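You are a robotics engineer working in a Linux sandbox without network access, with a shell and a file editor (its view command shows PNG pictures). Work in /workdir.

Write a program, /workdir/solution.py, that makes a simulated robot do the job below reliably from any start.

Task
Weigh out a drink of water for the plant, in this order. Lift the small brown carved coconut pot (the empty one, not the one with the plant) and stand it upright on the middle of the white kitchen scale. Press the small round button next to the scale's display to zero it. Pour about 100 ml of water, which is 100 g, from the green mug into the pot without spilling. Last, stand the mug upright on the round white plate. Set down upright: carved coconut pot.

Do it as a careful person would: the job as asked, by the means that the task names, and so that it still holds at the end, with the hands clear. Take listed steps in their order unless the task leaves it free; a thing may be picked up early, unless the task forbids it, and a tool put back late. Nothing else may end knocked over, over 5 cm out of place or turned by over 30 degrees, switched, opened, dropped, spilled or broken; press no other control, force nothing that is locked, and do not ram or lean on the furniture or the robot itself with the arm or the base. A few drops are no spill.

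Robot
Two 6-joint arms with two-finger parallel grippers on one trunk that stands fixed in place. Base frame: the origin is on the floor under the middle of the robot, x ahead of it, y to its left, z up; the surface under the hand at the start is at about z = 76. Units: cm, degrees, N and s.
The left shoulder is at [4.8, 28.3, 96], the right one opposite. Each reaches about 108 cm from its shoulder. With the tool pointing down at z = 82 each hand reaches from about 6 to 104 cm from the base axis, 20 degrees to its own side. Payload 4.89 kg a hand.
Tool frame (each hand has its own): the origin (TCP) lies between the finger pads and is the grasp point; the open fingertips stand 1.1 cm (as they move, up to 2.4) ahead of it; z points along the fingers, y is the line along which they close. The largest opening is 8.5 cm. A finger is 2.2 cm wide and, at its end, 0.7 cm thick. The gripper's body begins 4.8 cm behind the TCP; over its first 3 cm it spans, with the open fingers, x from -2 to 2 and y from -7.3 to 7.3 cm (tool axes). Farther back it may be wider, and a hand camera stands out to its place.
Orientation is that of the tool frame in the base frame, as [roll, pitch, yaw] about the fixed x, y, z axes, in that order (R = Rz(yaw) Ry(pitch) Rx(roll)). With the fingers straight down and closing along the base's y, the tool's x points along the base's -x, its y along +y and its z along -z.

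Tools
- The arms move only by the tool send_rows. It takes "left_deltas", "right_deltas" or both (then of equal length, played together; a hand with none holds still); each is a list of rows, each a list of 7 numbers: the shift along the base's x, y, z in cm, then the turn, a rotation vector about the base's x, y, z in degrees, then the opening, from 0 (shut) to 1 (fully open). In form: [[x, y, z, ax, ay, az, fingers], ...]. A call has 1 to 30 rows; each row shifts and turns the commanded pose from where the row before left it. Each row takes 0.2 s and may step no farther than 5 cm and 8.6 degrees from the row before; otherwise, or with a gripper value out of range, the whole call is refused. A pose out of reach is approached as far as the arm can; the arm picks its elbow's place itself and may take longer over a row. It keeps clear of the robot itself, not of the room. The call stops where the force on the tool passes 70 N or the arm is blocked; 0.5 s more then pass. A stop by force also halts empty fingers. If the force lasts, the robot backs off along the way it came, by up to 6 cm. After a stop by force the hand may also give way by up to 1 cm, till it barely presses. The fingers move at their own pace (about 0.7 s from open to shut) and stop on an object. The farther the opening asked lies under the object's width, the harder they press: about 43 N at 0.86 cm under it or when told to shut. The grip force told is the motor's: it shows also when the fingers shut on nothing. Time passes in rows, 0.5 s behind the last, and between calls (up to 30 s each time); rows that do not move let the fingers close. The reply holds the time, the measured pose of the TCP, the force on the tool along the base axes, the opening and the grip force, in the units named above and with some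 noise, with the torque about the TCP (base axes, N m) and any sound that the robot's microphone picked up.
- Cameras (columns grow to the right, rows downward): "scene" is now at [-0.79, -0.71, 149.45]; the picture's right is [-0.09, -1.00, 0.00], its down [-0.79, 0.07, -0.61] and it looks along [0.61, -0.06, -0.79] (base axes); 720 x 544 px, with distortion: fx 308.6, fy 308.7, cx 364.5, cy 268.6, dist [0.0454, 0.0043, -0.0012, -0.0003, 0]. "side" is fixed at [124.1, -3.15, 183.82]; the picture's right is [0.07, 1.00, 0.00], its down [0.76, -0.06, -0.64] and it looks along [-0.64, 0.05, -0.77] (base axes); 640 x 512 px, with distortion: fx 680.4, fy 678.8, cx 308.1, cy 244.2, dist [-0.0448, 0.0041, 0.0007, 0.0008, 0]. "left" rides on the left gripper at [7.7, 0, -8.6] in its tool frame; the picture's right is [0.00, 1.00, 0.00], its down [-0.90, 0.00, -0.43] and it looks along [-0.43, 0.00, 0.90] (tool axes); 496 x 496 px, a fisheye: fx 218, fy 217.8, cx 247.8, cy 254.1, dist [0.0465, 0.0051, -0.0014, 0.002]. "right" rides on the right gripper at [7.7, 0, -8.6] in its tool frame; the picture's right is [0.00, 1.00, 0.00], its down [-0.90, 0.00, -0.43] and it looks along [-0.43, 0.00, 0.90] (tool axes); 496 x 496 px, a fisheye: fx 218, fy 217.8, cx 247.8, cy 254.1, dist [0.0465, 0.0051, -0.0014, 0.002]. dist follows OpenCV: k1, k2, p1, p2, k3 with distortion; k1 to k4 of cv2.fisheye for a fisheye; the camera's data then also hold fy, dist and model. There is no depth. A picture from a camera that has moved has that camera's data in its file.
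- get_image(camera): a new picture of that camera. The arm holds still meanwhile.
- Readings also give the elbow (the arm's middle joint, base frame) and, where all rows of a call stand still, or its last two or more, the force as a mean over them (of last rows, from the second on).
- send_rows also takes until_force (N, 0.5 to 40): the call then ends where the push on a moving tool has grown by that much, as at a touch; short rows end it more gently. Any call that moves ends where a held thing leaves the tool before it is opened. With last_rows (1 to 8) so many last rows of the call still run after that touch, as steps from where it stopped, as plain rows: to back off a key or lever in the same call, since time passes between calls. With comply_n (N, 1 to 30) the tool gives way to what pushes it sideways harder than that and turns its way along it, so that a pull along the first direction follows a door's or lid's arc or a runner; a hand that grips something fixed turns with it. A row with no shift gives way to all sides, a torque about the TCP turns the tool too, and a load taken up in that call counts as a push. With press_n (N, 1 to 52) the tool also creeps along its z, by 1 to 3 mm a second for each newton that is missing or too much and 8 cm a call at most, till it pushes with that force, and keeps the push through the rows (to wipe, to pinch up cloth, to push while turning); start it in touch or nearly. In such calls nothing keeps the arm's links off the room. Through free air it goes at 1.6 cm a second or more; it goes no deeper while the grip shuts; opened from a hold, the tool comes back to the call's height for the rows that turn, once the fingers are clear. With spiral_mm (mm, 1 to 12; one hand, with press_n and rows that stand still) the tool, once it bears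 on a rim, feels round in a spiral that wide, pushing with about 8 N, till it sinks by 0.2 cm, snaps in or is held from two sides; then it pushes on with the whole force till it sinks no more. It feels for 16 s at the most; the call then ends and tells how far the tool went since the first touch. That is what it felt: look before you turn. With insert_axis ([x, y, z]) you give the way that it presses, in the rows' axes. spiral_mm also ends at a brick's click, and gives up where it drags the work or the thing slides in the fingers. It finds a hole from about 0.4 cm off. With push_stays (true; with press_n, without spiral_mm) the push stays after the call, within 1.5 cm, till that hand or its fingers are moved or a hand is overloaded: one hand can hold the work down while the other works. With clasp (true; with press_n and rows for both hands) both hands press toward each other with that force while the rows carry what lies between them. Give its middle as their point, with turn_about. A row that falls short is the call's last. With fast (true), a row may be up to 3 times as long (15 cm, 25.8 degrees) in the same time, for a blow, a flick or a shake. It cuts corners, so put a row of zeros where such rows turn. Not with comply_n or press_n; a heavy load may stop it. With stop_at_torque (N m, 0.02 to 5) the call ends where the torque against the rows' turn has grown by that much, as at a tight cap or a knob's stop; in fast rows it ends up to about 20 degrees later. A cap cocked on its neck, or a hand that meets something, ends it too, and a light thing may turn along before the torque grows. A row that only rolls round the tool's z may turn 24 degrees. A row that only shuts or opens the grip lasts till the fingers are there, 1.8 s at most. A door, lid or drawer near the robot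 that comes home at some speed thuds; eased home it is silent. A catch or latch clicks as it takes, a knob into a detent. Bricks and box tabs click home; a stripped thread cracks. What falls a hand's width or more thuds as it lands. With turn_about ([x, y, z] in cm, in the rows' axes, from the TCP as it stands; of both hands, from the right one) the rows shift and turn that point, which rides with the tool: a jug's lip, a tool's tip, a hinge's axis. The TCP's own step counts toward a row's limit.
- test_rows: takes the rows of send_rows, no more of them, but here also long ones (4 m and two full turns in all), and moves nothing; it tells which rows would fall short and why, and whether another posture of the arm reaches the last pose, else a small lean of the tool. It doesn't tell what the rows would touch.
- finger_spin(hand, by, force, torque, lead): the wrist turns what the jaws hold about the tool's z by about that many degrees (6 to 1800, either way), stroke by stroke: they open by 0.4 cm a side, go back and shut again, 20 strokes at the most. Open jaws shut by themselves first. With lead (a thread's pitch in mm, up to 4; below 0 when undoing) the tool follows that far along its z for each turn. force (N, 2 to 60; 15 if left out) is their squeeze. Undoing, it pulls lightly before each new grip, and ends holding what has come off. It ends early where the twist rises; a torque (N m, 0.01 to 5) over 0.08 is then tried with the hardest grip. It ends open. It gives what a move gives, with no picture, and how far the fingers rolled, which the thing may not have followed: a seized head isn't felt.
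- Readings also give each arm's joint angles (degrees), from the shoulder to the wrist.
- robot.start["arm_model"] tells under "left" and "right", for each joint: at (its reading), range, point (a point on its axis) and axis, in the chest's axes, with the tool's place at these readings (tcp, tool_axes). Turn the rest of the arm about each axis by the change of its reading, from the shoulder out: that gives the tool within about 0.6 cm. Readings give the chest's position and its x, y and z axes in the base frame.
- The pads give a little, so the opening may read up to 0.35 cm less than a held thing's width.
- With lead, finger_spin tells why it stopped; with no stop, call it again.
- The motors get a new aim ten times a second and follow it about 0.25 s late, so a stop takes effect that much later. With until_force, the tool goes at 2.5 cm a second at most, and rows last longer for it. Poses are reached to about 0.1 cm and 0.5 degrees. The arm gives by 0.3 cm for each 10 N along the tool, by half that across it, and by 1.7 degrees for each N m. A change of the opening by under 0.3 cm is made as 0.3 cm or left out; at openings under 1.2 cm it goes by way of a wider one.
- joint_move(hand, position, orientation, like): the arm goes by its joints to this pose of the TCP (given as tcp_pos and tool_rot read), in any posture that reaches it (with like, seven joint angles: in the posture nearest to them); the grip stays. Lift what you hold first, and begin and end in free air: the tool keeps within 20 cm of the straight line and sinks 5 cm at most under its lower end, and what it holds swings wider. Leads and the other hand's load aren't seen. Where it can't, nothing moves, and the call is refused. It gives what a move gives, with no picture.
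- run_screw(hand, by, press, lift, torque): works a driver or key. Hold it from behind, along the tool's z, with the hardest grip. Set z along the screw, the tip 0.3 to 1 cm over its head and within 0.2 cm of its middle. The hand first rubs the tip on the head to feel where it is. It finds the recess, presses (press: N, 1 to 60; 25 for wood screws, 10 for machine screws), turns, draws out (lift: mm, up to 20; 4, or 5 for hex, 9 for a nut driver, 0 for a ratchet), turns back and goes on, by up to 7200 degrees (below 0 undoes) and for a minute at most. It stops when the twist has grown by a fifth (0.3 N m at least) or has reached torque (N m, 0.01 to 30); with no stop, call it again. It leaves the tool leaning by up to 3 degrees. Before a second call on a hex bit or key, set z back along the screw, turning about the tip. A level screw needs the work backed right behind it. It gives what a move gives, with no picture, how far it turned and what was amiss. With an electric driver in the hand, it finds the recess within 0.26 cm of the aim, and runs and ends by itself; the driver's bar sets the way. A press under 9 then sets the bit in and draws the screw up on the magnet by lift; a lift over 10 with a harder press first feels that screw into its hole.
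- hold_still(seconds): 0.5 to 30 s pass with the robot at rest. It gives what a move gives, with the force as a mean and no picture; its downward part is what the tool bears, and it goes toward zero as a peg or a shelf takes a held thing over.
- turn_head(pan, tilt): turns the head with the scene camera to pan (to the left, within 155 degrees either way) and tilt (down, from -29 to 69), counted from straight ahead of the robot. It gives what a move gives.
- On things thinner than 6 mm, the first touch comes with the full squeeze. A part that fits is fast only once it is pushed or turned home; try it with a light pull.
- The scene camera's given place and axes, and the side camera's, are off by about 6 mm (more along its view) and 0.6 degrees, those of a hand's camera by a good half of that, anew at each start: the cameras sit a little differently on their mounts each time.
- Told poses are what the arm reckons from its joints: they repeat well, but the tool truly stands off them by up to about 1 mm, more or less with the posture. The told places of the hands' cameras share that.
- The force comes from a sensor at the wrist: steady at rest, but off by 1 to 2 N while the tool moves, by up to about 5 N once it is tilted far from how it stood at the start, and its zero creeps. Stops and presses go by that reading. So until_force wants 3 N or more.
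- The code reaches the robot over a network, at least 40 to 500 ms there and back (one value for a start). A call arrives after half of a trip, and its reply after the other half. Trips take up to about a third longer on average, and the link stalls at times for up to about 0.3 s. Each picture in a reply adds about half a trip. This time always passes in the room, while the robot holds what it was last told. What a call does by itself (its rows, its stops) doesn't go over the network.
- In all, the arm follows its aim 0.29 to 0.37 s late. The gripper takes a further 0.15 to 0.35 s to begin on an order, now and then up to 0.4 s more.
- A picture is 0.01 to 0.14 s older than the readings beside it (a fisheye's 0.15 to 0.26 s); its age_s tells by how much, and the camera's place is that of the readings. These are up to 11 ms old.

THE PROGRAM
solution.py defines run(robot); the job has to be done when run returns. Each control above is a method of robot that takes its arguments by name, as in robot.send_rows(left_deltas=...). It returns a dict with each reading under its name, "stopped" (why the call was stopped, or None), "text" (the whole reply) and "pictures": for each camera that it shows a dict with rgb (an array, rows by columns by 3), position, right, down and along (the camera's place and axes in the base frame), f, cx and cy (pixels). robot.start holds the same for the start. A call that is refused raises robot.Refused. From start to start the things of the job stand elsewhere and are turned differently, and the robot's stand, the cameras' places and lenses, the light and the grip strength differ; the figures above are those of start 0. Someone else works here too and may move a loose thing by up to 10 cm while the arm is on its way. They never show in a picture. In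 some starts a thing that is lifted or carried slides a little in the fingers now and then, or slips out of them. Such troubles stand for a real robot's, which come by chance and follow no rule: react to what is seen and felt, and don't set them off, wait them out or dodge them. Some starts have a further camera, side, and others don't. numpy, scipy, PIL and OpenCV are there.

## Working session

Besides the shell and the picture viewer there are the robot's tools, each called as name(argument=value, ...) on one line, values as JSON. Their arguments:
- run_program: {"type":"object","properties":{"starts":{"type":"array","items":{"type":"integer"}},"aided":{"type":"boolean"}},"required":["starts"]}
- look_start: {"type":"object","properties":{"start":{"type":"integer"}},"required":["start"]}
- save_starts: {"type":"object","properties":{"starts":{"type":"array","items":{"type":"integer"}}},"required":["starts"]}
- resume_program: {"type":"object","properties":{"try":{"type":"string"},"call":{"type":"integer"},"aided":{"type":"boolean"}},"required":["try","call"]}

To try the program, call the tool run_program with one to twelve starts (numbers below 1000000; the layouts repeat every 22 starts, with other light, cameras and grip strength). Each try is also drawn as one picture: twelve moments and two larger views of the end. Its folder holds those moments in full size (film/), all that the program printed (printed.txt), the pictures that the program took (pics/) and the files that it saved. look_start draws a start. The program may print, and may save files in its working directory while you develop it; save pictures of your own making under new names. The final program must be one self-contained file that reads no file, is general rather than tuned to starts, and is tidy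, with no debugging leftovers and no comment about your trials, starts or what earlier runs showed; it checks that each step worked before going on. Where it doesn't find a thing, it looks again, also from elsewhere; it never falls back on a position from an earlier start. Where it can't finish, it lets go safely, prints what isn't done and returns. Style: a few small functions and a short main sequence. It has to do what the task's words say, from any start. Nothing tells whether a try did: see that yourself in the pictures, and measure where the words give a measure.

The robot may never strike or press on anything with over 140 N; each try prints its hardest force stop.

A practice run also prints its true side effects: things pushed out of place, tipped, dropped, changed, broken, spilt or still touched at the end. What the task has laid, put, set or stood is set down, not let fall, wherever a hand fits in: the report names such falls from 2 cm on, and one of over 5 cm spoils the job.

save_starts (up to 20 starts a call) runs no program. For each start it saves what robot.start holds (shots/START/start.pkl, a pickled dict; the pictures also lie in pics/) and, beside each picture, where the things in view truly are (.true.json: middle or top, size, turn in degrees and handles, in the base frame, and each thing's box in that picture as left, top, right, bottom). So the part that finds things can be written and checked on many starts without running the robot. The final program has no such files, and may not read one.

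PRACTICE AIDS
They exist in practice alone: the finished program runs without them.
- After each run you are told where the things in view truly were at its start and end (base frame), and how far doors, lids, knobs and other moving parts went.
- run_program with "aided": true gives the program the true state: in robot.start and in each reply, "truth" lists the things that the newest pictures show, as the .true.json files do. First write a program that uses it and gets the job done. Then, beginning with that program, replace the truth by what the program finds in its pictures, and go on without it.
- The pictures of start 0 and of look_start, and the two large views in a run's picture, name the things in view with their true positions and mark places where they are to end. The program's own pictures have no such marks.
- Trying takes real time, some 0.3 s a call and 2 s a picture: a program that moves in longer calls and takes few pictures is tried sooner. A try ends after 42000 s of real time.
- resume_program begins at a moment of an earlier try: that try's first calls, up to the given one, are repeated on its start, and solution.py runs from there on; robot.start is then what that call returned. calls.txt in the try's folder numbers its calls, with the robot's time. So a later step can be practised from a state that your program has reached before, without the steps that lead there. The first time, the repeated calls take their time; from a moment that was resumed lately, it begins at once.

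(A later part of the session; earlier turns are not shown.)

```bash
cd /workdir; ls; ls dev; ls runs 2>/dev/null; cat dev/core.py
```

```text
dev
pics
runs
shots
solution.py
start0
t1.py
base.py
cam.py
col.py
core.py
debug.py
exp_pot.py
geo.py
lg.py
m1.png
m2.png
m3.png
mkpour.py
mont.py
pm.py
pv.py
replay.py
tspot.py
vis.py
003_start0
004_start0
005_start0
006_start0
007_start0
008_start0
009_start0
010_start0
011_start2
012_start1
012_start3
012_start4
012_start5
012_start6
012_start7
"""Weigh 100 g of water from the green mug into the coconut pot on the kitchen scale.

Lengths are in cm and angles in degrees. A pose is [x, y, z, heading, lean, roll]: the hand's camera side
faces the heading, and the fingers point down, leaning toward the heading and rolled to its left.
"""
import cv2
import numpy as np
from scipy.optimize import least_squares
from scipy.spatial.transform import Rotation

UP = np.array([0.0, 0.0, 1.0])
TABLE_Z = 76.0
POT_HEIGHT, MOUTH_RADIUS = 11.8, 2.43
MUG_HEIGHT, MUG_BORE, MUG_DEPTH = 8.5, 3.4, 7.9
PLATE_RADIUS, PLATE_HEIGHT, PLATE_FLOOR = 8.75, 2.0, 1.0
SCALE_HEIGHT = 1.8
PAN, DISPLAY, BUTTON = (1.8, 0.0), (-8.6, 0.0), (-8.6, -5.5)  # from the scale's middle, x away from its user
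PARKED = {"left": [48, 28, 116, 180, 0, 0], "right": [48, -34, 116, 180, 0, 0]}
WRIST_STOP = {"left": -35, "right": 35}  # the heading that a hand can't turn through


class Failed(Exception):
    """A step can't be finished."""


def toward(degrees):
    """The level unit vector(s) with this heading."""
    a = np.radians(degrees)
    return np.stack([np.cos(a), np.sin(a), 0 * a], -1)


def heading_of(vector):
    return np.degrees(np.arctan2(vector[1], vector[0]))


def apart(a, b):
    """Distance over the table."""
    return np.hypot(a[0] - b[0], a[1] - b[1])


def orientation(heading, lean, roll):
    return Rotation.from_euler("ZYX", [heading, -lean, 180 + roll], degrees=True)


def ramp(x, zero, one):
    return np.clip((x - zero) / (one - zero), 0, 1)


# ---------------------------------------------------------------- seeing

class View:
    """A picture with its camera. Colours are taken relative to the table's, which cancels the light."""

    def __init__(self, picture, mount=np.zeros(6)):
        self.picture = picture
        self.remount(mount)
        red, green, blue = np.log(picture["rgb"].astype(np.float32) + 8).transpose(2, 0, 1)
        light = (red + green + blue) / 3
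        x, y = np.meshgrid(np.arange(30.0, 80), np.arange(-40.0, 30))
        table = np.dstack([x, y, 0 * x + TABLE_Z])
        lit = self.sample(light, table) > np.log(50)
        wood = lit & (self.sample(red - blue, table) > np.median(self.sample(red - blue, table)[lit]) - 0.15)
        self.green, self.blue, self.light = (
            c - np.median(self.sample(c, table)[wood]) for c in (green - red, blue - green, light))

    def remount(self, mount):
        """Correct the told camera by a shift and a turn in its own axes."""
        axes = np.array([self.picture[k] for k in ("right", "down", "along")], float)
        self.place = self.picture["position"] + mount[:3] @ axes
        self.axes = Rotation.from_rotvec(mount[3:], degrees=True).as_matrix() @ axes
        return self

    def project(self, points):
        x, y, z = np.moveaxis((points - self.place) @ self.axes.T, -1, 0)
        lens, k = self.picture, self.picture["dist"]
        if lens["model"] == "fisheye":
            r = np.hypot(x, y) + 1e-9
            t = np.arctan2(r, z)
            s = t * np.polyval([k[3], k[2], k[1], k[0], 1], t * t) / r
            u, v = x * s, y * s
        else:
            x, y = x / np.maximum(z, 1), y / np.maximum(z, 1)
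            r2 = x * x + y * y
            s = np.polyval([k[4], k[1], k[0], 1], r2)
            u = x * s + 2 * k[2] * x * y + k[3] * (r2 + 2 * x * x)
            v = y * s + 2 * k[3] * x * y + k[2] * (r2 + 2 * y * y)
        return np.stack([lens["cx"] + lens["f"] * u, lens["cy"] + lens["fy"] * v], -1)

    def sample(self, image, grid):
        """The image's values at a 2-D grid of points in the room."""
        return cv2.remap(image, self.project(grid).astype(np.float32), None, cv2.INTER_LINEAR)

    def shade(self, name):
        """For each pixel, how well it fits the named colour, from 0 to 1."""
        if name.startswith("not "):
            return 1 - self.shade(name[4:])
        g, b, light = self.green, self.blue, self.light
        neutral = ramp(b, 0.08, 0.18) * ramp(b, 0.55, 0.4) * ramp(abs(g - 0.15), 0.2, 0.1)
        return {"white": neutral * ramp(light, -0.45, -0.25),
                "grey": neutral * ramp(light, -1.6, -1.2) * ramp(light, 0.2, 0.05),
                "brown": ramp(g, -0.12, -0.25),
                "dim": ramp(light, -0.2, -0.8),
                "dark": ramp(light, -1.0, -1.6),
                "green": ramp(g, 0.08, 0.2) * ramp(g - b, 0.05, 0.2) * ramp(g - b, 1.0, 0.7) * ramp(b, 0.25, 0.15),
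                "leaf": ramp(g, 0.2, 0.35) * ramp(b, -0.3, -0.5)}[name]


def disc(inner, outer, at=(0, 0)):
    return lambda u, v: abs(np.hypot(u - at[0], v - at[1]) - (inner + outer) / 2) <= (outer - inner) / 2


def scale_edge(inner, outer):
    return lambda u, v: abs(np.maximum(abs(u) - 11, abs(v) - 8.5) - (inner + outer) / 2) <= (outer - inner) / 2


LOOKS = {  # the least score that counts, and the parts of each thing: colour, height and shape
    "pot": (0.5, [("dark", 12, disc(0, 2)), ("not dark", 12, disc(3, 4)), ("not leaf", 12, disc(0, 5)),
                  ("brown", 7, disc(0, 4.5))]),
    "plant": (0.1, [("leaf", 14, disc(0, 5)), ("brown", 5, disc(0, 6))]),
    "mug": (0.15, [("grey", 8.5, disc(0, 3)), ("not grey", 8.5, disc(4, 5)), ("green", 1, disc(0, 3.5))]),
    "plate": (0.7, [("white", 1.5, disc(0, 8)), ("not white", 1.5, disc(9.5, 11))]),
    "scale": (0.1, [("white", 1.8, scale_edge(-9, -0.5)), ("not white", 1.8, scale_edge(1, 2.5)),
                    ("dim", 1.8, disc(0, 0.8, BUTTON)), ("white", 1.8, disc(1.3, 2, BUTTON))]),
}


def spot(view, name):
    """Search the whole table for a thing by its coloured parts. Gives [x, y, z of the table, yaw] or None."""
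    best, parts = LOOKS[name]
    y, x = np.meshgrid(np.arange(-70, 60, 0.5), np.arange(12, 100, 0.5))
    v, u = np.meshgrid(*[np.arange(-15, 15.1, 0.5)] * 2)
    maps = [view.sample(view.shade(shade), np.dstack([x, y, 0 * x + TABLE_Z + height])) for shade, height, _ in parts]
    found = None
    for yaw in range(-180, 180, 4) if name == "scale" else [0]:
        c, s, _ = toward(yaw)
        masks = [np.float32(shape(c * u + s * v, c * v - s * u)) for _, _, shape in parts]
        score = np.prod([cv2.filter2D(m, -1, mask / mask.sum()) for m, mask in zip(maps, masks)], 0)
        i = np.unravel_index(score.argmax(), score.shape)
        if score[i] > best:
            best, found = score[i], np.array([x[i], y[i], TABLE_Z, yaw])
    return found


def circle(centre, radius, turn=Rotation.identity()):
    """Points on a circle and their outward directions."""
    outward = turn.apply(toward(np.arange(0, 360, 4)))
    return centre + radius * outward, outward


def fit(view, image, outline, guess, spread, step):
    """Lay outline(values) on the edge at which the image rises outward by at least step.

    The values begin with x and y; spread is how far each may be from its guess.
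    Gives the values and the share of the outline that lies on such an edge.
    """
    image = cv2.GaussianBlur(image, (0, 0), 0.7)
    points, outward = outline(np.array(guess, float))
    pixel = np.median(np.linalg.norm(points - view.place, axis=1)) / view.picture["f"]
    grid = np.arange(-spread[0], spread[0] + 0.01, 0.15)
    shifts = np.array([[[x, y, 0]] for x in grid for y in grid])
    outside, inside = (view.sample(image, shifts + (points + side * outward)[::2]) for side in (0.2, -0.15))
    values = guess + np.pad(shifts[np.clip(outside - inside, -step, 3 * step).mean(1).argmax(), 0, :2], (0, len(guess) - 2))
    for width in (0.5, 0.35, 0.25, 0.2):
        points, outward = outline(values)
        along = np.arange(-width - 1.5 * pixel, width + 1.5 * pixel, pixel / 4)
        profile = view.sample(image, points[:, None] + along[:, None] * outward[:, None])
        rise = profile[:, 12:] - profile[:, :-12]
        clear = rise.max(1) > step
        edge = points + along[6 + rise.argmax(1), None] * outward
        at, tangent = view.project(edge), np.roll(view.project(points), 1, 0) - np.roll(view.project(points), -1, 0)
        normal = tangent[:, ::-1] * (1, -1) / np.linalg.norm(tangent, axis=1)[:, None]

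        def misses(trial):
            return clear * ((view.project(outline(trial)[0]) - at) * normal).sum(1)

        for _ in range(3):
            weight = 1 / np.hypot(1, misses(values) * pixel / (0.2 * width))
            values = least_squares(lambda t: np.r_[weight * misses(t), 2 * (t - guess) / spread], values, max_nfev=3).x
    return values, np.mean(clear & (abs(misses(values)) < 1.2))


def see_mouth(view, guess):
    """The middle of the pot's mouth, or None if it isn't near the guess."""
    mouth, share = fit(view, view.light, lambda c: circle(c, MOUTH_RADIUS), guess, [3, 3, 1], 0.25)
    return mouth if share > 0.55 else None


def see_plate(view, guess):
    """The middle of the plate's rim, or None if it isn't near the guess."""
    rim, share = fit(view, -view.blue, lambda c: circle(c, PLATE_RADIUS), guess, [3, 3, 0.03], 0.08)
    return rim if share > 0.25 else None


def see_mug(view, guess):
    """The middle of the standing mug's rim and the heading of its handle, or None if it isn't near the guess."""
    rim, share = fit(view, view.green - view.blue, lambda c: circle(c, MUG_BORE), guess[:3], [3, 3, 0.1], 0.12)
    spokes = rim - 1.3 * UP + toward(np.arange(360))[:, None] * np.arange(4.6, 6.3, 0.2)[:, None]
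    score = view.sample(view.shade("green"), spokes).mean(1)
    score = sum(np.roll(score, k) for k in range(-3, 4)) / 7
    return np.r_[rim, score.argmax()] if share > 0.55 else None


def on_scale(scale, offset):
    """A point on the top of the scale, which is given as [x, y, z of its top, yaw]."""
    return scale[:3] + offset[0] * toward(scale[3]) + offset[1] * toward(scale[3] + 90)


def panel_outline(scale):
    """The edges of the scale's button and display."""
    points, outward = circle(on_scale(scale, BUTTON), 0.87)
    for side, away, length in [(0, 1.17, 2.7), (90, 2.97, 0.9), (180, 1.17, 2.7), (270, 2.97, 0.9)]:
        out, along = toward(scale[3] + side), toward(scale[3] + side + 90)
        edge = on_scale(scale, DISPLAY) + away * out + np.arange(-length, length, 0.12)[:, None] * along
        points, outward = np.r_[points, edge], np.r_[outward, 0 * edge + out]
    return points, outward


def see_scale(view, guess):
    """The scale, by its display and button, or None if they aren't near the guess."""
    blank = ramp(view.light, -1.3, -0.1) * ramp(view.green - view.blue, 0.02, -0.12)
    scale, share = fit(view, blank, panel_outline, guess, [3, 3, 0.5, 8], 0.2)
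    return scale if share > 0.6 else None


# ---------------------------------------------------------------- moving

class Hand:
    def __init__(self, robot, name):
        self.robot, self.name, self.reply = robot, name, robot.start
        self.opening, self.mount = 1.0, np.zeros(6)

    def reading(self, key):
        return np.array(self.reply[f"{self.name}_{key}"])

    @property
    def pose(self):
        roll, pitch, yaw = self.reading("tool_rot")
        return np.r_[self.reading("tcp_pos"), self.wound(yaw), -pitch, roll % 360 - 180]

    def wound(self, heading):
        """The same heading, counted within the wrist's range."""
        return (heading - WRIST_STOP[self.name]) % 360 + WRIST_STOP[self.name]

    def rows(self, poses):
        return [[*map(float, b[:3] - a[:3]),
                 *map(float, (orientation(*b[3:]) * orientation(*a[3:]).inv()).as_rotvec(degrees=True)), self.opening]
                for a, b in zip([self.pose, *poses], poses)]

    def follow(self, poses, **options):
        """Pass through the poses, one to a row. Tells whether nothing stopped the hand."""
        self.reply = self.robot.send_rows(**{self.name + "_deltas": self.rows(poses)}, **options)
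        return not self.reply["stopped"]

    def move(self, goal, speed=24.0):
        """Go straight to a pose, easing in and out. Tells whether the hand got there."""
        start, goal = self.pose, np.array(goal, float)
        change = goal - start
        count = 1 + int(max(np.linalg.norm(change[:3]) / (0.2 * speed), abs(change[3:]).sum() / 8.4))
        if count > 26:
            return self.move(start + change / 2, speed) and self.move(goal, speed)
        shares = np.cumsum(np.convolve(np.ones(count) / count, np.ones(4) / 4))
        return self.follow([start + s * change for s in shares]) and np.linalg.norm((self.pose - goal)[:3]) < 1

    def feel(self, goal, force):
        """Creep to a pose, stopping at a touch. Gives the way that was left."""
        self.follow(np.linspace(self.pose, goal, min(30, 2 + int(np.linalg.norm((goal - self.pose)[:3]) / 0.25)))[1:],
                    until_force=force)
        return np.linalg.norm((goal - self.pose)[:3])

    def travel(self, goal):
        """Go to a pose by way of a height that clears everything on the table."""
        start, goal = self.pose, np.array(goal, float)
        height = TABLE_Z + 24
        over = [np.r_[p[:2], max(p[2], height), p[3:]] for p in (start, goal)]
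        return all(self.move(p) for p in [*over, goal] if abs(p - self.pose).max() > 0.6)

    def grip(self, width):
        self.opening = width / 8.5
        self.follow([self.pose] * 3)

    def reaches(self, poses):
        """Whether the arm can pass through these poses."""
        steps = [p for a, b in zip([self.pose, *poses], poses) for p in np.linspace(a, b, 5)[1:]]
        return "fall short" not in self.robot.test_rows(**{self.name + "_deltas": self.rows(steps)})["text"]

    def look(self):
        self.reply = self.robot.hold_still(seconds=0.5)
        return View(self.robot.get_image(camera=self.name)["pictures"][self.name], self.mount)


def raised(pose, height):
    return pose + np.r_[0, 0, height, 0, 0, 0]


def backed(pose, way):
    """The pose drawn back along the fingers."""
    return pose - np.r_[orientation(*pose[3:]).apply([0, 0, way]), 0, 0, 0]


def find(robot, name):
    """Look for a thing with the head's camera, from several directions if need be, then with the hands'."""
    for camera, pan, tilt in [("scene", -5, 55), ("scene", 15, 48), ("scene", -25, 62), ("left", 0, 0), ("right", 0, 0)]:
        if camera == "scene":
            robot.turn_head(pan=pan, tilt=tilt)
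        found = spot(View(robot.get_image(camera=camera)["pictures"][camera]), name)
        if found is not None:
            return found
    raise Failed(f"the {name} can't be found standing on the table")


def settle_over(hand, thing, see, viewpoint):
    """Move to the thing's viewpoint and look, until it is seen where it was thought to be. None if it is lost."""
    for _ in range(4):
        if not hand.move(viewpoint(thing)):
            return None
        thing, before = see(hand.look(), thing), thing
        if thing is None or apart(thing, before) < 0.4:
            return thing
    return None


def survey_scale(hand):
    """Find the scale, and how the hand's camera sits on its mount, by seeing the scale's panel from five sides."""
    def marks(scale):
        return np.array([on_scale(scale, BUTTON), on_scale(scale, (DISPLAY[0], 2))])

    for _ in range(3):
        scale = find(hand.robot, "scale") + np.r_[0, 0, SCALE_HEIGHT, 0]
        views, seen = [], []
        for x, y, z, *angles in [(3, 0, 22, 180, 0, 0), (3, 2, 11, 230, 25, 0), (7, -3, 11, 230, -15, 0),
                                 (1, -6, 11, 135, -15, 0), (5, -2, 11, 135, 30, 0)]:
            (hand.move if views else hand.travel)(np.r_[on_scale(scale, DISPLAY) + [x, y, z], angles])
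            view = hand.look()
            scale = see_scale(view, scale)
            if scale is None:
                break
            views.append(view)
            seen.append(view.project(marks(scale)))
        else:
            def misses(values):
                pixels = [view.remount(values[:6]).project(marks(values[6:])) - at for view, at in zip(views, seen)]
                return np.r_[np.ravel(pixels), 0.5 * values[:6]]

            best = least_squares(misses, np.r_[hand.mount, scale])
            print("calib", hand.name, best.x.round(2), abs(best.fun[:-6]).max().round(2))
            if abs(best.fun[:-6]).max() < 2:
                hand.mount = best.x[:6]
                return best.x[6:]
        hand.travel(PARKED[hand.name])
    raise Failed("the scale's display and button can't be made out")


# ---------------------------------------------------------------- the pot

def pot_grip(mouth, plant):
    """The pose that pinches the pot's sloping wall, with the hand's narrow side to the plant."""
    heading = np.clip(heading_of(mouth - plant[:3]), -135, -60) % 360
    return backed(np.r_[mouth + 2.6 * toward(heading + 90), heading, 0, 36], 0.5)


def pick_pot(hand):
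    """Take the pot by its wall. Gives the way from its foot to the grip, or None."""
    mouth, plant = find(hand.robot, "pot")[:3] + POT_HEIGHT * UP, find(hand.robot, "plant")
    hand.grip(1.9)
    hand.travel(raised(backed(pot_grip(mouth, plant), 4.5), 6))
    for height in (6, 0):
        mouth = settle_over(hand, mouth, see_mouth, lambda m: raised(backed(pot_grip(m, plant), 4.5), height))
        if mouth is None:
            return None
    grip = pot_grip(mouth, plant)
    if hand.feel(grip, 4) < 0.8:
        hand.look()
        hand.grip(0)
        if 0.3 < hand.reading("gripper_width") < 1.3:
            return hand.pose[:3] - (mouth - POT_HEIGHT * UP)
    release_pot(hand)
    return None


def release_pot(hand):
    hand.grip(1.9)
    hand.move(backed(hand.pose, 4.5), 5)


def carry_pot(hand, hold, scale):
    """Carry the held pot to the middle of the scale and lower it until it stands. Gives the scale as last seen."""
    angles = np.r_[hand.pose[3], 0, 40]

    def over(scale):
        return np.r_[on_scale(scale, PAN) + hold + 1.5 * UP, angles]

    if hand.move(np.r_[hand.pose[:2], over(scale)[2:]], 5):
        hand.look()
        seen = settle_over(hand, scale, see_scale, over)
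        scale = scale if seen is None else seen
    hand.feel(raised(hand.pose, -4), 3)
    hand.look()
    release_pot(hand)
    return scale


def stand_pot_on_scale(hand, scale):
    for _ in range(6):
        hold = pick_pot(hand)
        if hold is not None:
            scale = carry_pot(hand, hold, scale)
            mouth = see_mouth(hand.look(), on_scale(scale, PAN) + POT_HEIGHT * UP)
            if mouth is not None and apart(mouth, on_scale(scale, PAN)) < 1.2:
                hand.travel(PARKED[hand.name])
                return mouth
        hand.travel(PARKED[hand.name])
    raise Failed("the pot could not be stood on the scale")


def zero_scale(hand, scale):
    def over(scale):
        return np.r_[on_scale(scale, BUTTON) + 5 * UP, hand.wound(scale[3] + 180), 0, 0]

    hand.grip(0)
    hand.travel(over(scale))
    scale = settle_over(hand, scale, see_scale, over)
    hand.feel(raised(over(scale), -3.2), 5)
    print("click" in hand.reply["text"], hand.pose)
    hand.move(over(scale))
    hand.look()
    return scale


# ---------------------------------------------------------------- the mug

def mug_grip(hand, mug):
    """The pose that takes the mug across its body from above, with the handle behind the fingers."""
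    headings = [hand.wound(mug[3] + 180 + turn) for turn in range(-38, 39, 2)]
    heading = min(headings, key=lambda h: abs(h - 180) + 1000 * (h < 70))
    return np.r_[mug[:3] - 2.7 * UP, heading, 25, 0]


def pick_mug(hand, table):
    mug = np.r_[find(hand.robot, "mug")[:2], table + MUG_HEIGHT, 0]
    hand.grip(8.5)

    def above(mug):
        return np.r_[mug[:3] + [6, 0, 12], 180, 0, 0]

    hand.travel(above(mug))
    mug = settle_over(hand, mug, see_mug, above)
    if mug is None:
        return None
    hand.move(backed(mug_grip(hand, mug), 13))
    mug = settle_over(hand, mug, see_mug, lambda m: backed(mug_grip(hand, m), 6))
    if mug is None:
        return None
    grip = mug_grip(hand, mug)
    if hand.feel(grip, 4) < 0.5:
        hand.look()
        hand.grip(0)
        hand.look()
        if 7 < hand.reading("gripper_width") < 7.8:
            return orientation(*hand.pose[3:]).inv().apply(mug[:3] - hand.pose[:3]), hand.pose[4]
    release_mug(hand)
    return None


def release_mug(hand):
    hand.grip(8.5)
    hand.move(backed(hand.pose, 7), 5)


def mug_pose(hold, rim, heading, tilt=0.0):
    """The hand's pose that puts the middle of the held mug's rim at this place, tipped toward the heading."""
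    offset, lean = hold
    return np.r_[rim - orientation(heading, lean - tilt, 0).apply(offset), heading, lean - tilt, 0]


def pour_pose(hold, mouth, heading, tilt):
    """The lip over the middle of the mouth, as low as the mug's wall clears the pot."""
    t = np.radians(tilt)
    lip = mouth + (2.7 / np.tan(t) + 0.5 / np.sin(t)) * UP
    return mug_pose(hold, lip + 3.6 * (np.sin(t) * UP - np.cos(t) * toward(heading)), heading, tilt)


def run(robot):
    left, right = Hand(robot, "left"), Hand(robot, "right")
    try:
        left.travel(PARKED["left"])
        survey_scale(right)
        right.travel(PARKED["right"])
        scale = survey_scale(left)
        left.travel(PARKED["left"])
        mouth = stand_pot_on_scale(left, scale)
        scale = zero_scale(right, scale)
        table = scale[2] - SCALE_HEIGHT
        for _ in range(4):
            right.travel(PARKED["right"])
            plate = np.r_[find(robot, "plate")[:2], table + PLATE_HEIGHT]
            hold = pick_mug(right, table)
            if hold is not None:
                break
        right.move(raised(right.pose, 3), 5)
        right.look()
        rim = mouth + 17 * toward(200)
        right.move(mug_pose(hold, np.r_[rim[:2], table + 12], 150), 10)
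        right.look()
        rim = mouth + 14 * toward(255)
        right.move(mug_pose(hold, np.r_[rim[:2], table + 14], 90), 10)
        right.look()
        right.move(mug_pose(hold, mouth - 10.5 * toward(90) + 5.7 * UP, 90), 10)
        right.look()
        right.move(pour_pose(hold, mouth, 90, 25), 5)
        right.look()
        right.move(mug_pose(hold, mouth - 10.5 * toward(90) + 5.7 * UP, 90), 5)
        right.move(mug_pose(hold, np.r_[rim[:2], table + 14], 90), 10)
        plate = settle_over(right, plate, see_plate, lambda p: mug_pose(hold, p + (MUG_HEIGHT + 1.5) * UP, 120))
        right.feel(raised(right.pose, -4), 3)
        right.look()
        release_mug(right)
        right.look()
        right.travel(PARKED["right"])
    except Failed as failure:
        print("Not done:", failure)
```

```bash
cd /workdir; cat dev/debug.py; echo ------; cat dev/lg.py; echo ------; cat dev/replay.py; echo -----; cat dev/mont.py; echo -----; cat dev/cam.py; echo ----; cat dev/pm.py; echo ----; cat dev/mkpour.py; nproc; free -g
```

```text
# ======================= debug wrappers (practice only)
import pickle as _pk, time as _tm, traceback as _tb
_LOG = []; _T = {}; _N = [0]; _run = run; _t0 = _tm.time()
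def _true(name):
    t = _T.get({'see_mouth': 'carved coconut bowl', 'see_mug': 'mug', 'see_plate': 'dessert plate', 'see_scale': 'kitchen scale pan'}[name])
    if t is None: return None
    if name == 'see_mouth': return np.array(t['centre']) + [0, 0, 5.9]
    if name == 'see_mug': return np.r_[np.array(t['centre']) - 1.5 * toward(t['yaw']) + [0, 0, 4.2], t['yaw'] % 360]
    if name == 'see_plate': return np.array(t['centre']) + [0, 0, 1]
    return np.r_[np.array(t['top']) - 1.8 * toward(t['yaw'] + 90), (t['yaw'] + 270) % 360 - 180]
_fit = fit; _share = [0]
def fit(*a, **k):
    r = _fit(*a, **k); _share[0] = r[1]; return r
def _wrap(name):
    f = globals()[name]
    def g(view, guess, *a):
        r = f(view, guess, *a); t = _true(name)
        _LOG.append(dict(kind=name, n=_N[0], guess=guess, result=r, true=t, mount=getattr(view, '_mount', None), share=_share[0]))
        print(f'  [{_N[0]}] {name} share {_share[0]:.2f}', None if r is None else np.round(r, 2), 'err', None if r is None or t is None else np.round(r - t[:len(r)], 2), 'true' if r is None else '', t if r is None else '')
        return r
    globals()[name] = g
for _n in ('see_mouth', 'see_mug', 'see_plate', 'see_scale'): _wrap(_n)
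_look = Hand.look
def _look2(self):
    v = _look(self); v._mount = self.mount.copy()
    _LOG.append(dict(kind='look', n=_N[0], hand=self.name, pose=self.pose, mount=self.mount.copy(), force=self.reading('contact_force'), width=self.reading('gripper_width'), truth=dict(_T), caller=[f.name for f in _tb.extract_stack()[-4:-1]]))
    if self.opening == 0:
        t = _T.get('mug' if self.name == 'right' else 'carved coconut bowl', {})
        print(f'  [{_N[0]}] held', self.name, self.pose.round(1), 'F', self.reading('contact_force'), 'w', self.reading('gripper_width'), t.get('centre'), 'tilt', t.get('tilt'))
    return v
Hand.look = _look2
class _Spy:
    def __init__(s, r): s._r = r; s.start = r.start; s.Refused = r.Refused
    def __getattr__(s, k):
        f = getattr(s._r, k)
        def g(**a):
            r = f(**a)
            if k == 'get_image':
                _N[0] += 1
                p = dict(r['pictures'][a['camera']]); p['rgb'] = cv2.imencode('.png', p['rgb'])[1]
                _LOG.append(dict(kind='pic', n=_N[0], camera=a['camera'], pic=p))
            t = r.get('truth')
            if t: _T.update({x['name']: x for x in (t['things'] if isinstance(t, dict) else t)})
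            if k != 'test_rows' and (r.get('stopped') or 'heard' in r['text']): print('  !', k, r.get('time'), (r.get('stopped') or '')[:130], [l for l in r['text'].split('\n') if 'heard' in l])
            return r
        return g
def run(robot):
    np.set_printoptions(suppress=True, linewidth=200)
    try: _run(_Spy(robot))
    finally:
        _pk.dump(_LOG, open('log.pkl', 'wb')); print('real', round(_tm.time() - _t0))
------
import sys,glob,pickle; sys.path.insert(0,'/workdir/dev')
import cv2, numpy as np
from mont import mont
np.set_printoptions(suppress=True,linewidth=200,precision=3)
def getlog(r):
    L=pickle.load(open(glob.glob(f'/workdir/runs/{r}*/log.pkl')[0],'rb'))
    pics={}
    for e in L:
        if e['kind']=='pic':
            p=dict(e['pic']); p['rgb']=cv2.imdecode(p['rgb'],1); p['camera']=e['camera']; pics[e['n']]=p
    return L,pics
------
from lg import *
import core, time
from core import *
for r in sys.argv[2:]:
    L,P=getlog(r)
    for e in L:
        if e['kind'].startswith('see_') and sys.argv[1] in e['kind']:
            t=time.time(); sh=[]
            f=core.fit
            def g(*a): x=f(*a); sh.append(x[1]); return x
            core.fit=g
            res=getattr(core,e['kind'])(View(P[e['n']],e['mount']),e['guess']); core.fit=f
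            print(r,e['n'],e['kind'],round(sh[0],2),None if res is None else res-e['true'],round(time.time()-t,2))
-----
import sys, cv2, numpy as np
def mont(ims, cols, out):
    h=max(i.shape[0] for i in ims); w=max(i.shape[1] for i in ims)
    rows=(len(ims)+cols-1)//cols
    M=np.zeros((rows*h,cols*w,3),np.uint8)
    for k,i in enumerate(ims):
        if i.ndim==2: i=np.dstack([i]*3)
        M[k//cols*h:k//cols*h+i.shape[0],k%cols*w:k%cols*w+i.shape[1]]=i
    cv2.imwrite(out,M)
-----
import numpy as np, cv2, json
def load(f):
    p=json.load(open(f.replace('.png','.json')))
    for k in ('position','right','down','along','dist'): p[k]=np.array(p[k],float)
    p['rgb']=cv2.imread(f)[...,::-1].copy()
    return p
def project(pic, P):
    d=np.asarray(P,float)-pic['position']
    x,y,z=d@pic['right'],d@pic['down'],d@pic['along']
    k=pic['dist']
    if pic['model']=='fisheye':
        r=np.hypot(x,y)+1e-9; t=np.arctan2(r,z)
        s=t*(1+k[0]*t**2+k[1]*t**4+k[2]*t**6+k[3]*t**8)/r
        u,v=x*s,y*s
    else:
        x,y=x/z,y/z; r2=x*x+y*y
        s=1+k[0]*r2+k[1]*r2**2+k[4]*r2**3
        u=x*s+2*k[2]*x*y+k[3]*(r2+2*x*x); v=y*s+k[2]*(r2+2*y*y)+2*k[3]*x*y
    return np.stack([pic['cx']+pic['f']*u,pic['cy']+pic['fy']*v],-1)
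def plane(pic,o,eu,ev,hu,hv,res):
    u=np.arange(-hu,hu+1e-6,res); v=np.arange(-hv,hv+1e-6,res)
    P=np.array(o)+u[None,:,None]*np.array(eu)+v[:,None,None]*np.array(ev)
    m=project(pic,P).astype(np.float32)
    return cv2.remap(pic['rgb'],m[...,0],m[...,1],cv2.INTER_CUBIC)
def grid(im,res):
    im=im[...,::-1].copy(); n=int(round(1/res)); o=im.copy()
    h,w=im.shape[:2]
    for x in range(w//2%n,w,n): cv2.line(o,(x,0),(x,h),(255,255,0) if x!=w//2 else (0,0,255),1)
    for y in range(h//2%n,h,n): cv2.line(o,(0,y),(w,y),(255,255,0) if y!=h//2 else (0,0,255),1)
    return cv2.addWeighted(im,.6,o,.4,0)
----
import sys,glob; sys.path.insert(0,'/workdir/dev')
from mont import *
run=glob.glob(f'/workdir/runs/{sys.argv[1]}*')[0]
fs=[f for f in sorted(glob.glob(run+'/pics/*.png')) if '/000_' not in f]
sel=eval(sys.argv[2]); sc=float(sys.argv[3]) if len(sys.argv)>3 else 0.75
cols=int(sys.argv[4]) if len(sys.argv)>4 else 4
ims=[]
for i in sel:
    if i>=len(fs): break
    im=cv2.imread(fs[i]); h,w=im.shape[:2]; im=im[max(0,h-496)//(1 if 'side' in fs[i] else 2):,(w-496)//2:][:496,:496]
    im=cv2.resize(im,None,fx=sc,fy=sc,interpolation=cv2.INTER_AREA)
    cv2.putText(im,f'{i}:'+fs[i].split('/')[-1][:-4],(2,14),0,.5,(0,255,255),1); ims.append(im)
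print(len(fs)); mont(ims,cols,'/workdir/dev/m1.png')
----
import sys
base=open('/workdir/dev/base.py').read()
open('/workdir/solution.py','w').write(base+'''
import time
def run(robot):
    R=Arm(robot,'right'); R.opening=0
    H=90; mouth=np.array([66.7,-10,89.6]); lipT=np.array([4.404,0,-0.926])
    def pose(th,d):
        r=tool(H,25-th); t=np.radians(max(th,30))
        lip=mouth+d*unit(H)+[0,0,(2.7+d)/np.tan(t)+0.5/np.sin(t)]
        return lip-r.apply(lipT), r
    def play(seq):
        p,r=R.pos,R.rot; rows=[]
        for th,d in seq:
            q,s=pose(th,d); rows.append([*(q-p),*(s*r.inv()).as_rotvec(degrees=True),0]); p,r=q,s
        t=time.time(); R.send(rows); print('played',len(rows),'real',round(time.time()-t),'t',R.last['time'])
    def look(c): robot.get_image(camera=c)
'''+''.join('    '+l+'\n' for l in sys.argv[1].split(';')))
2
               total        used        free      shared  buff/cache   available
Mem:               3           0           3           0           0           3
Swap:              0           0           0
```

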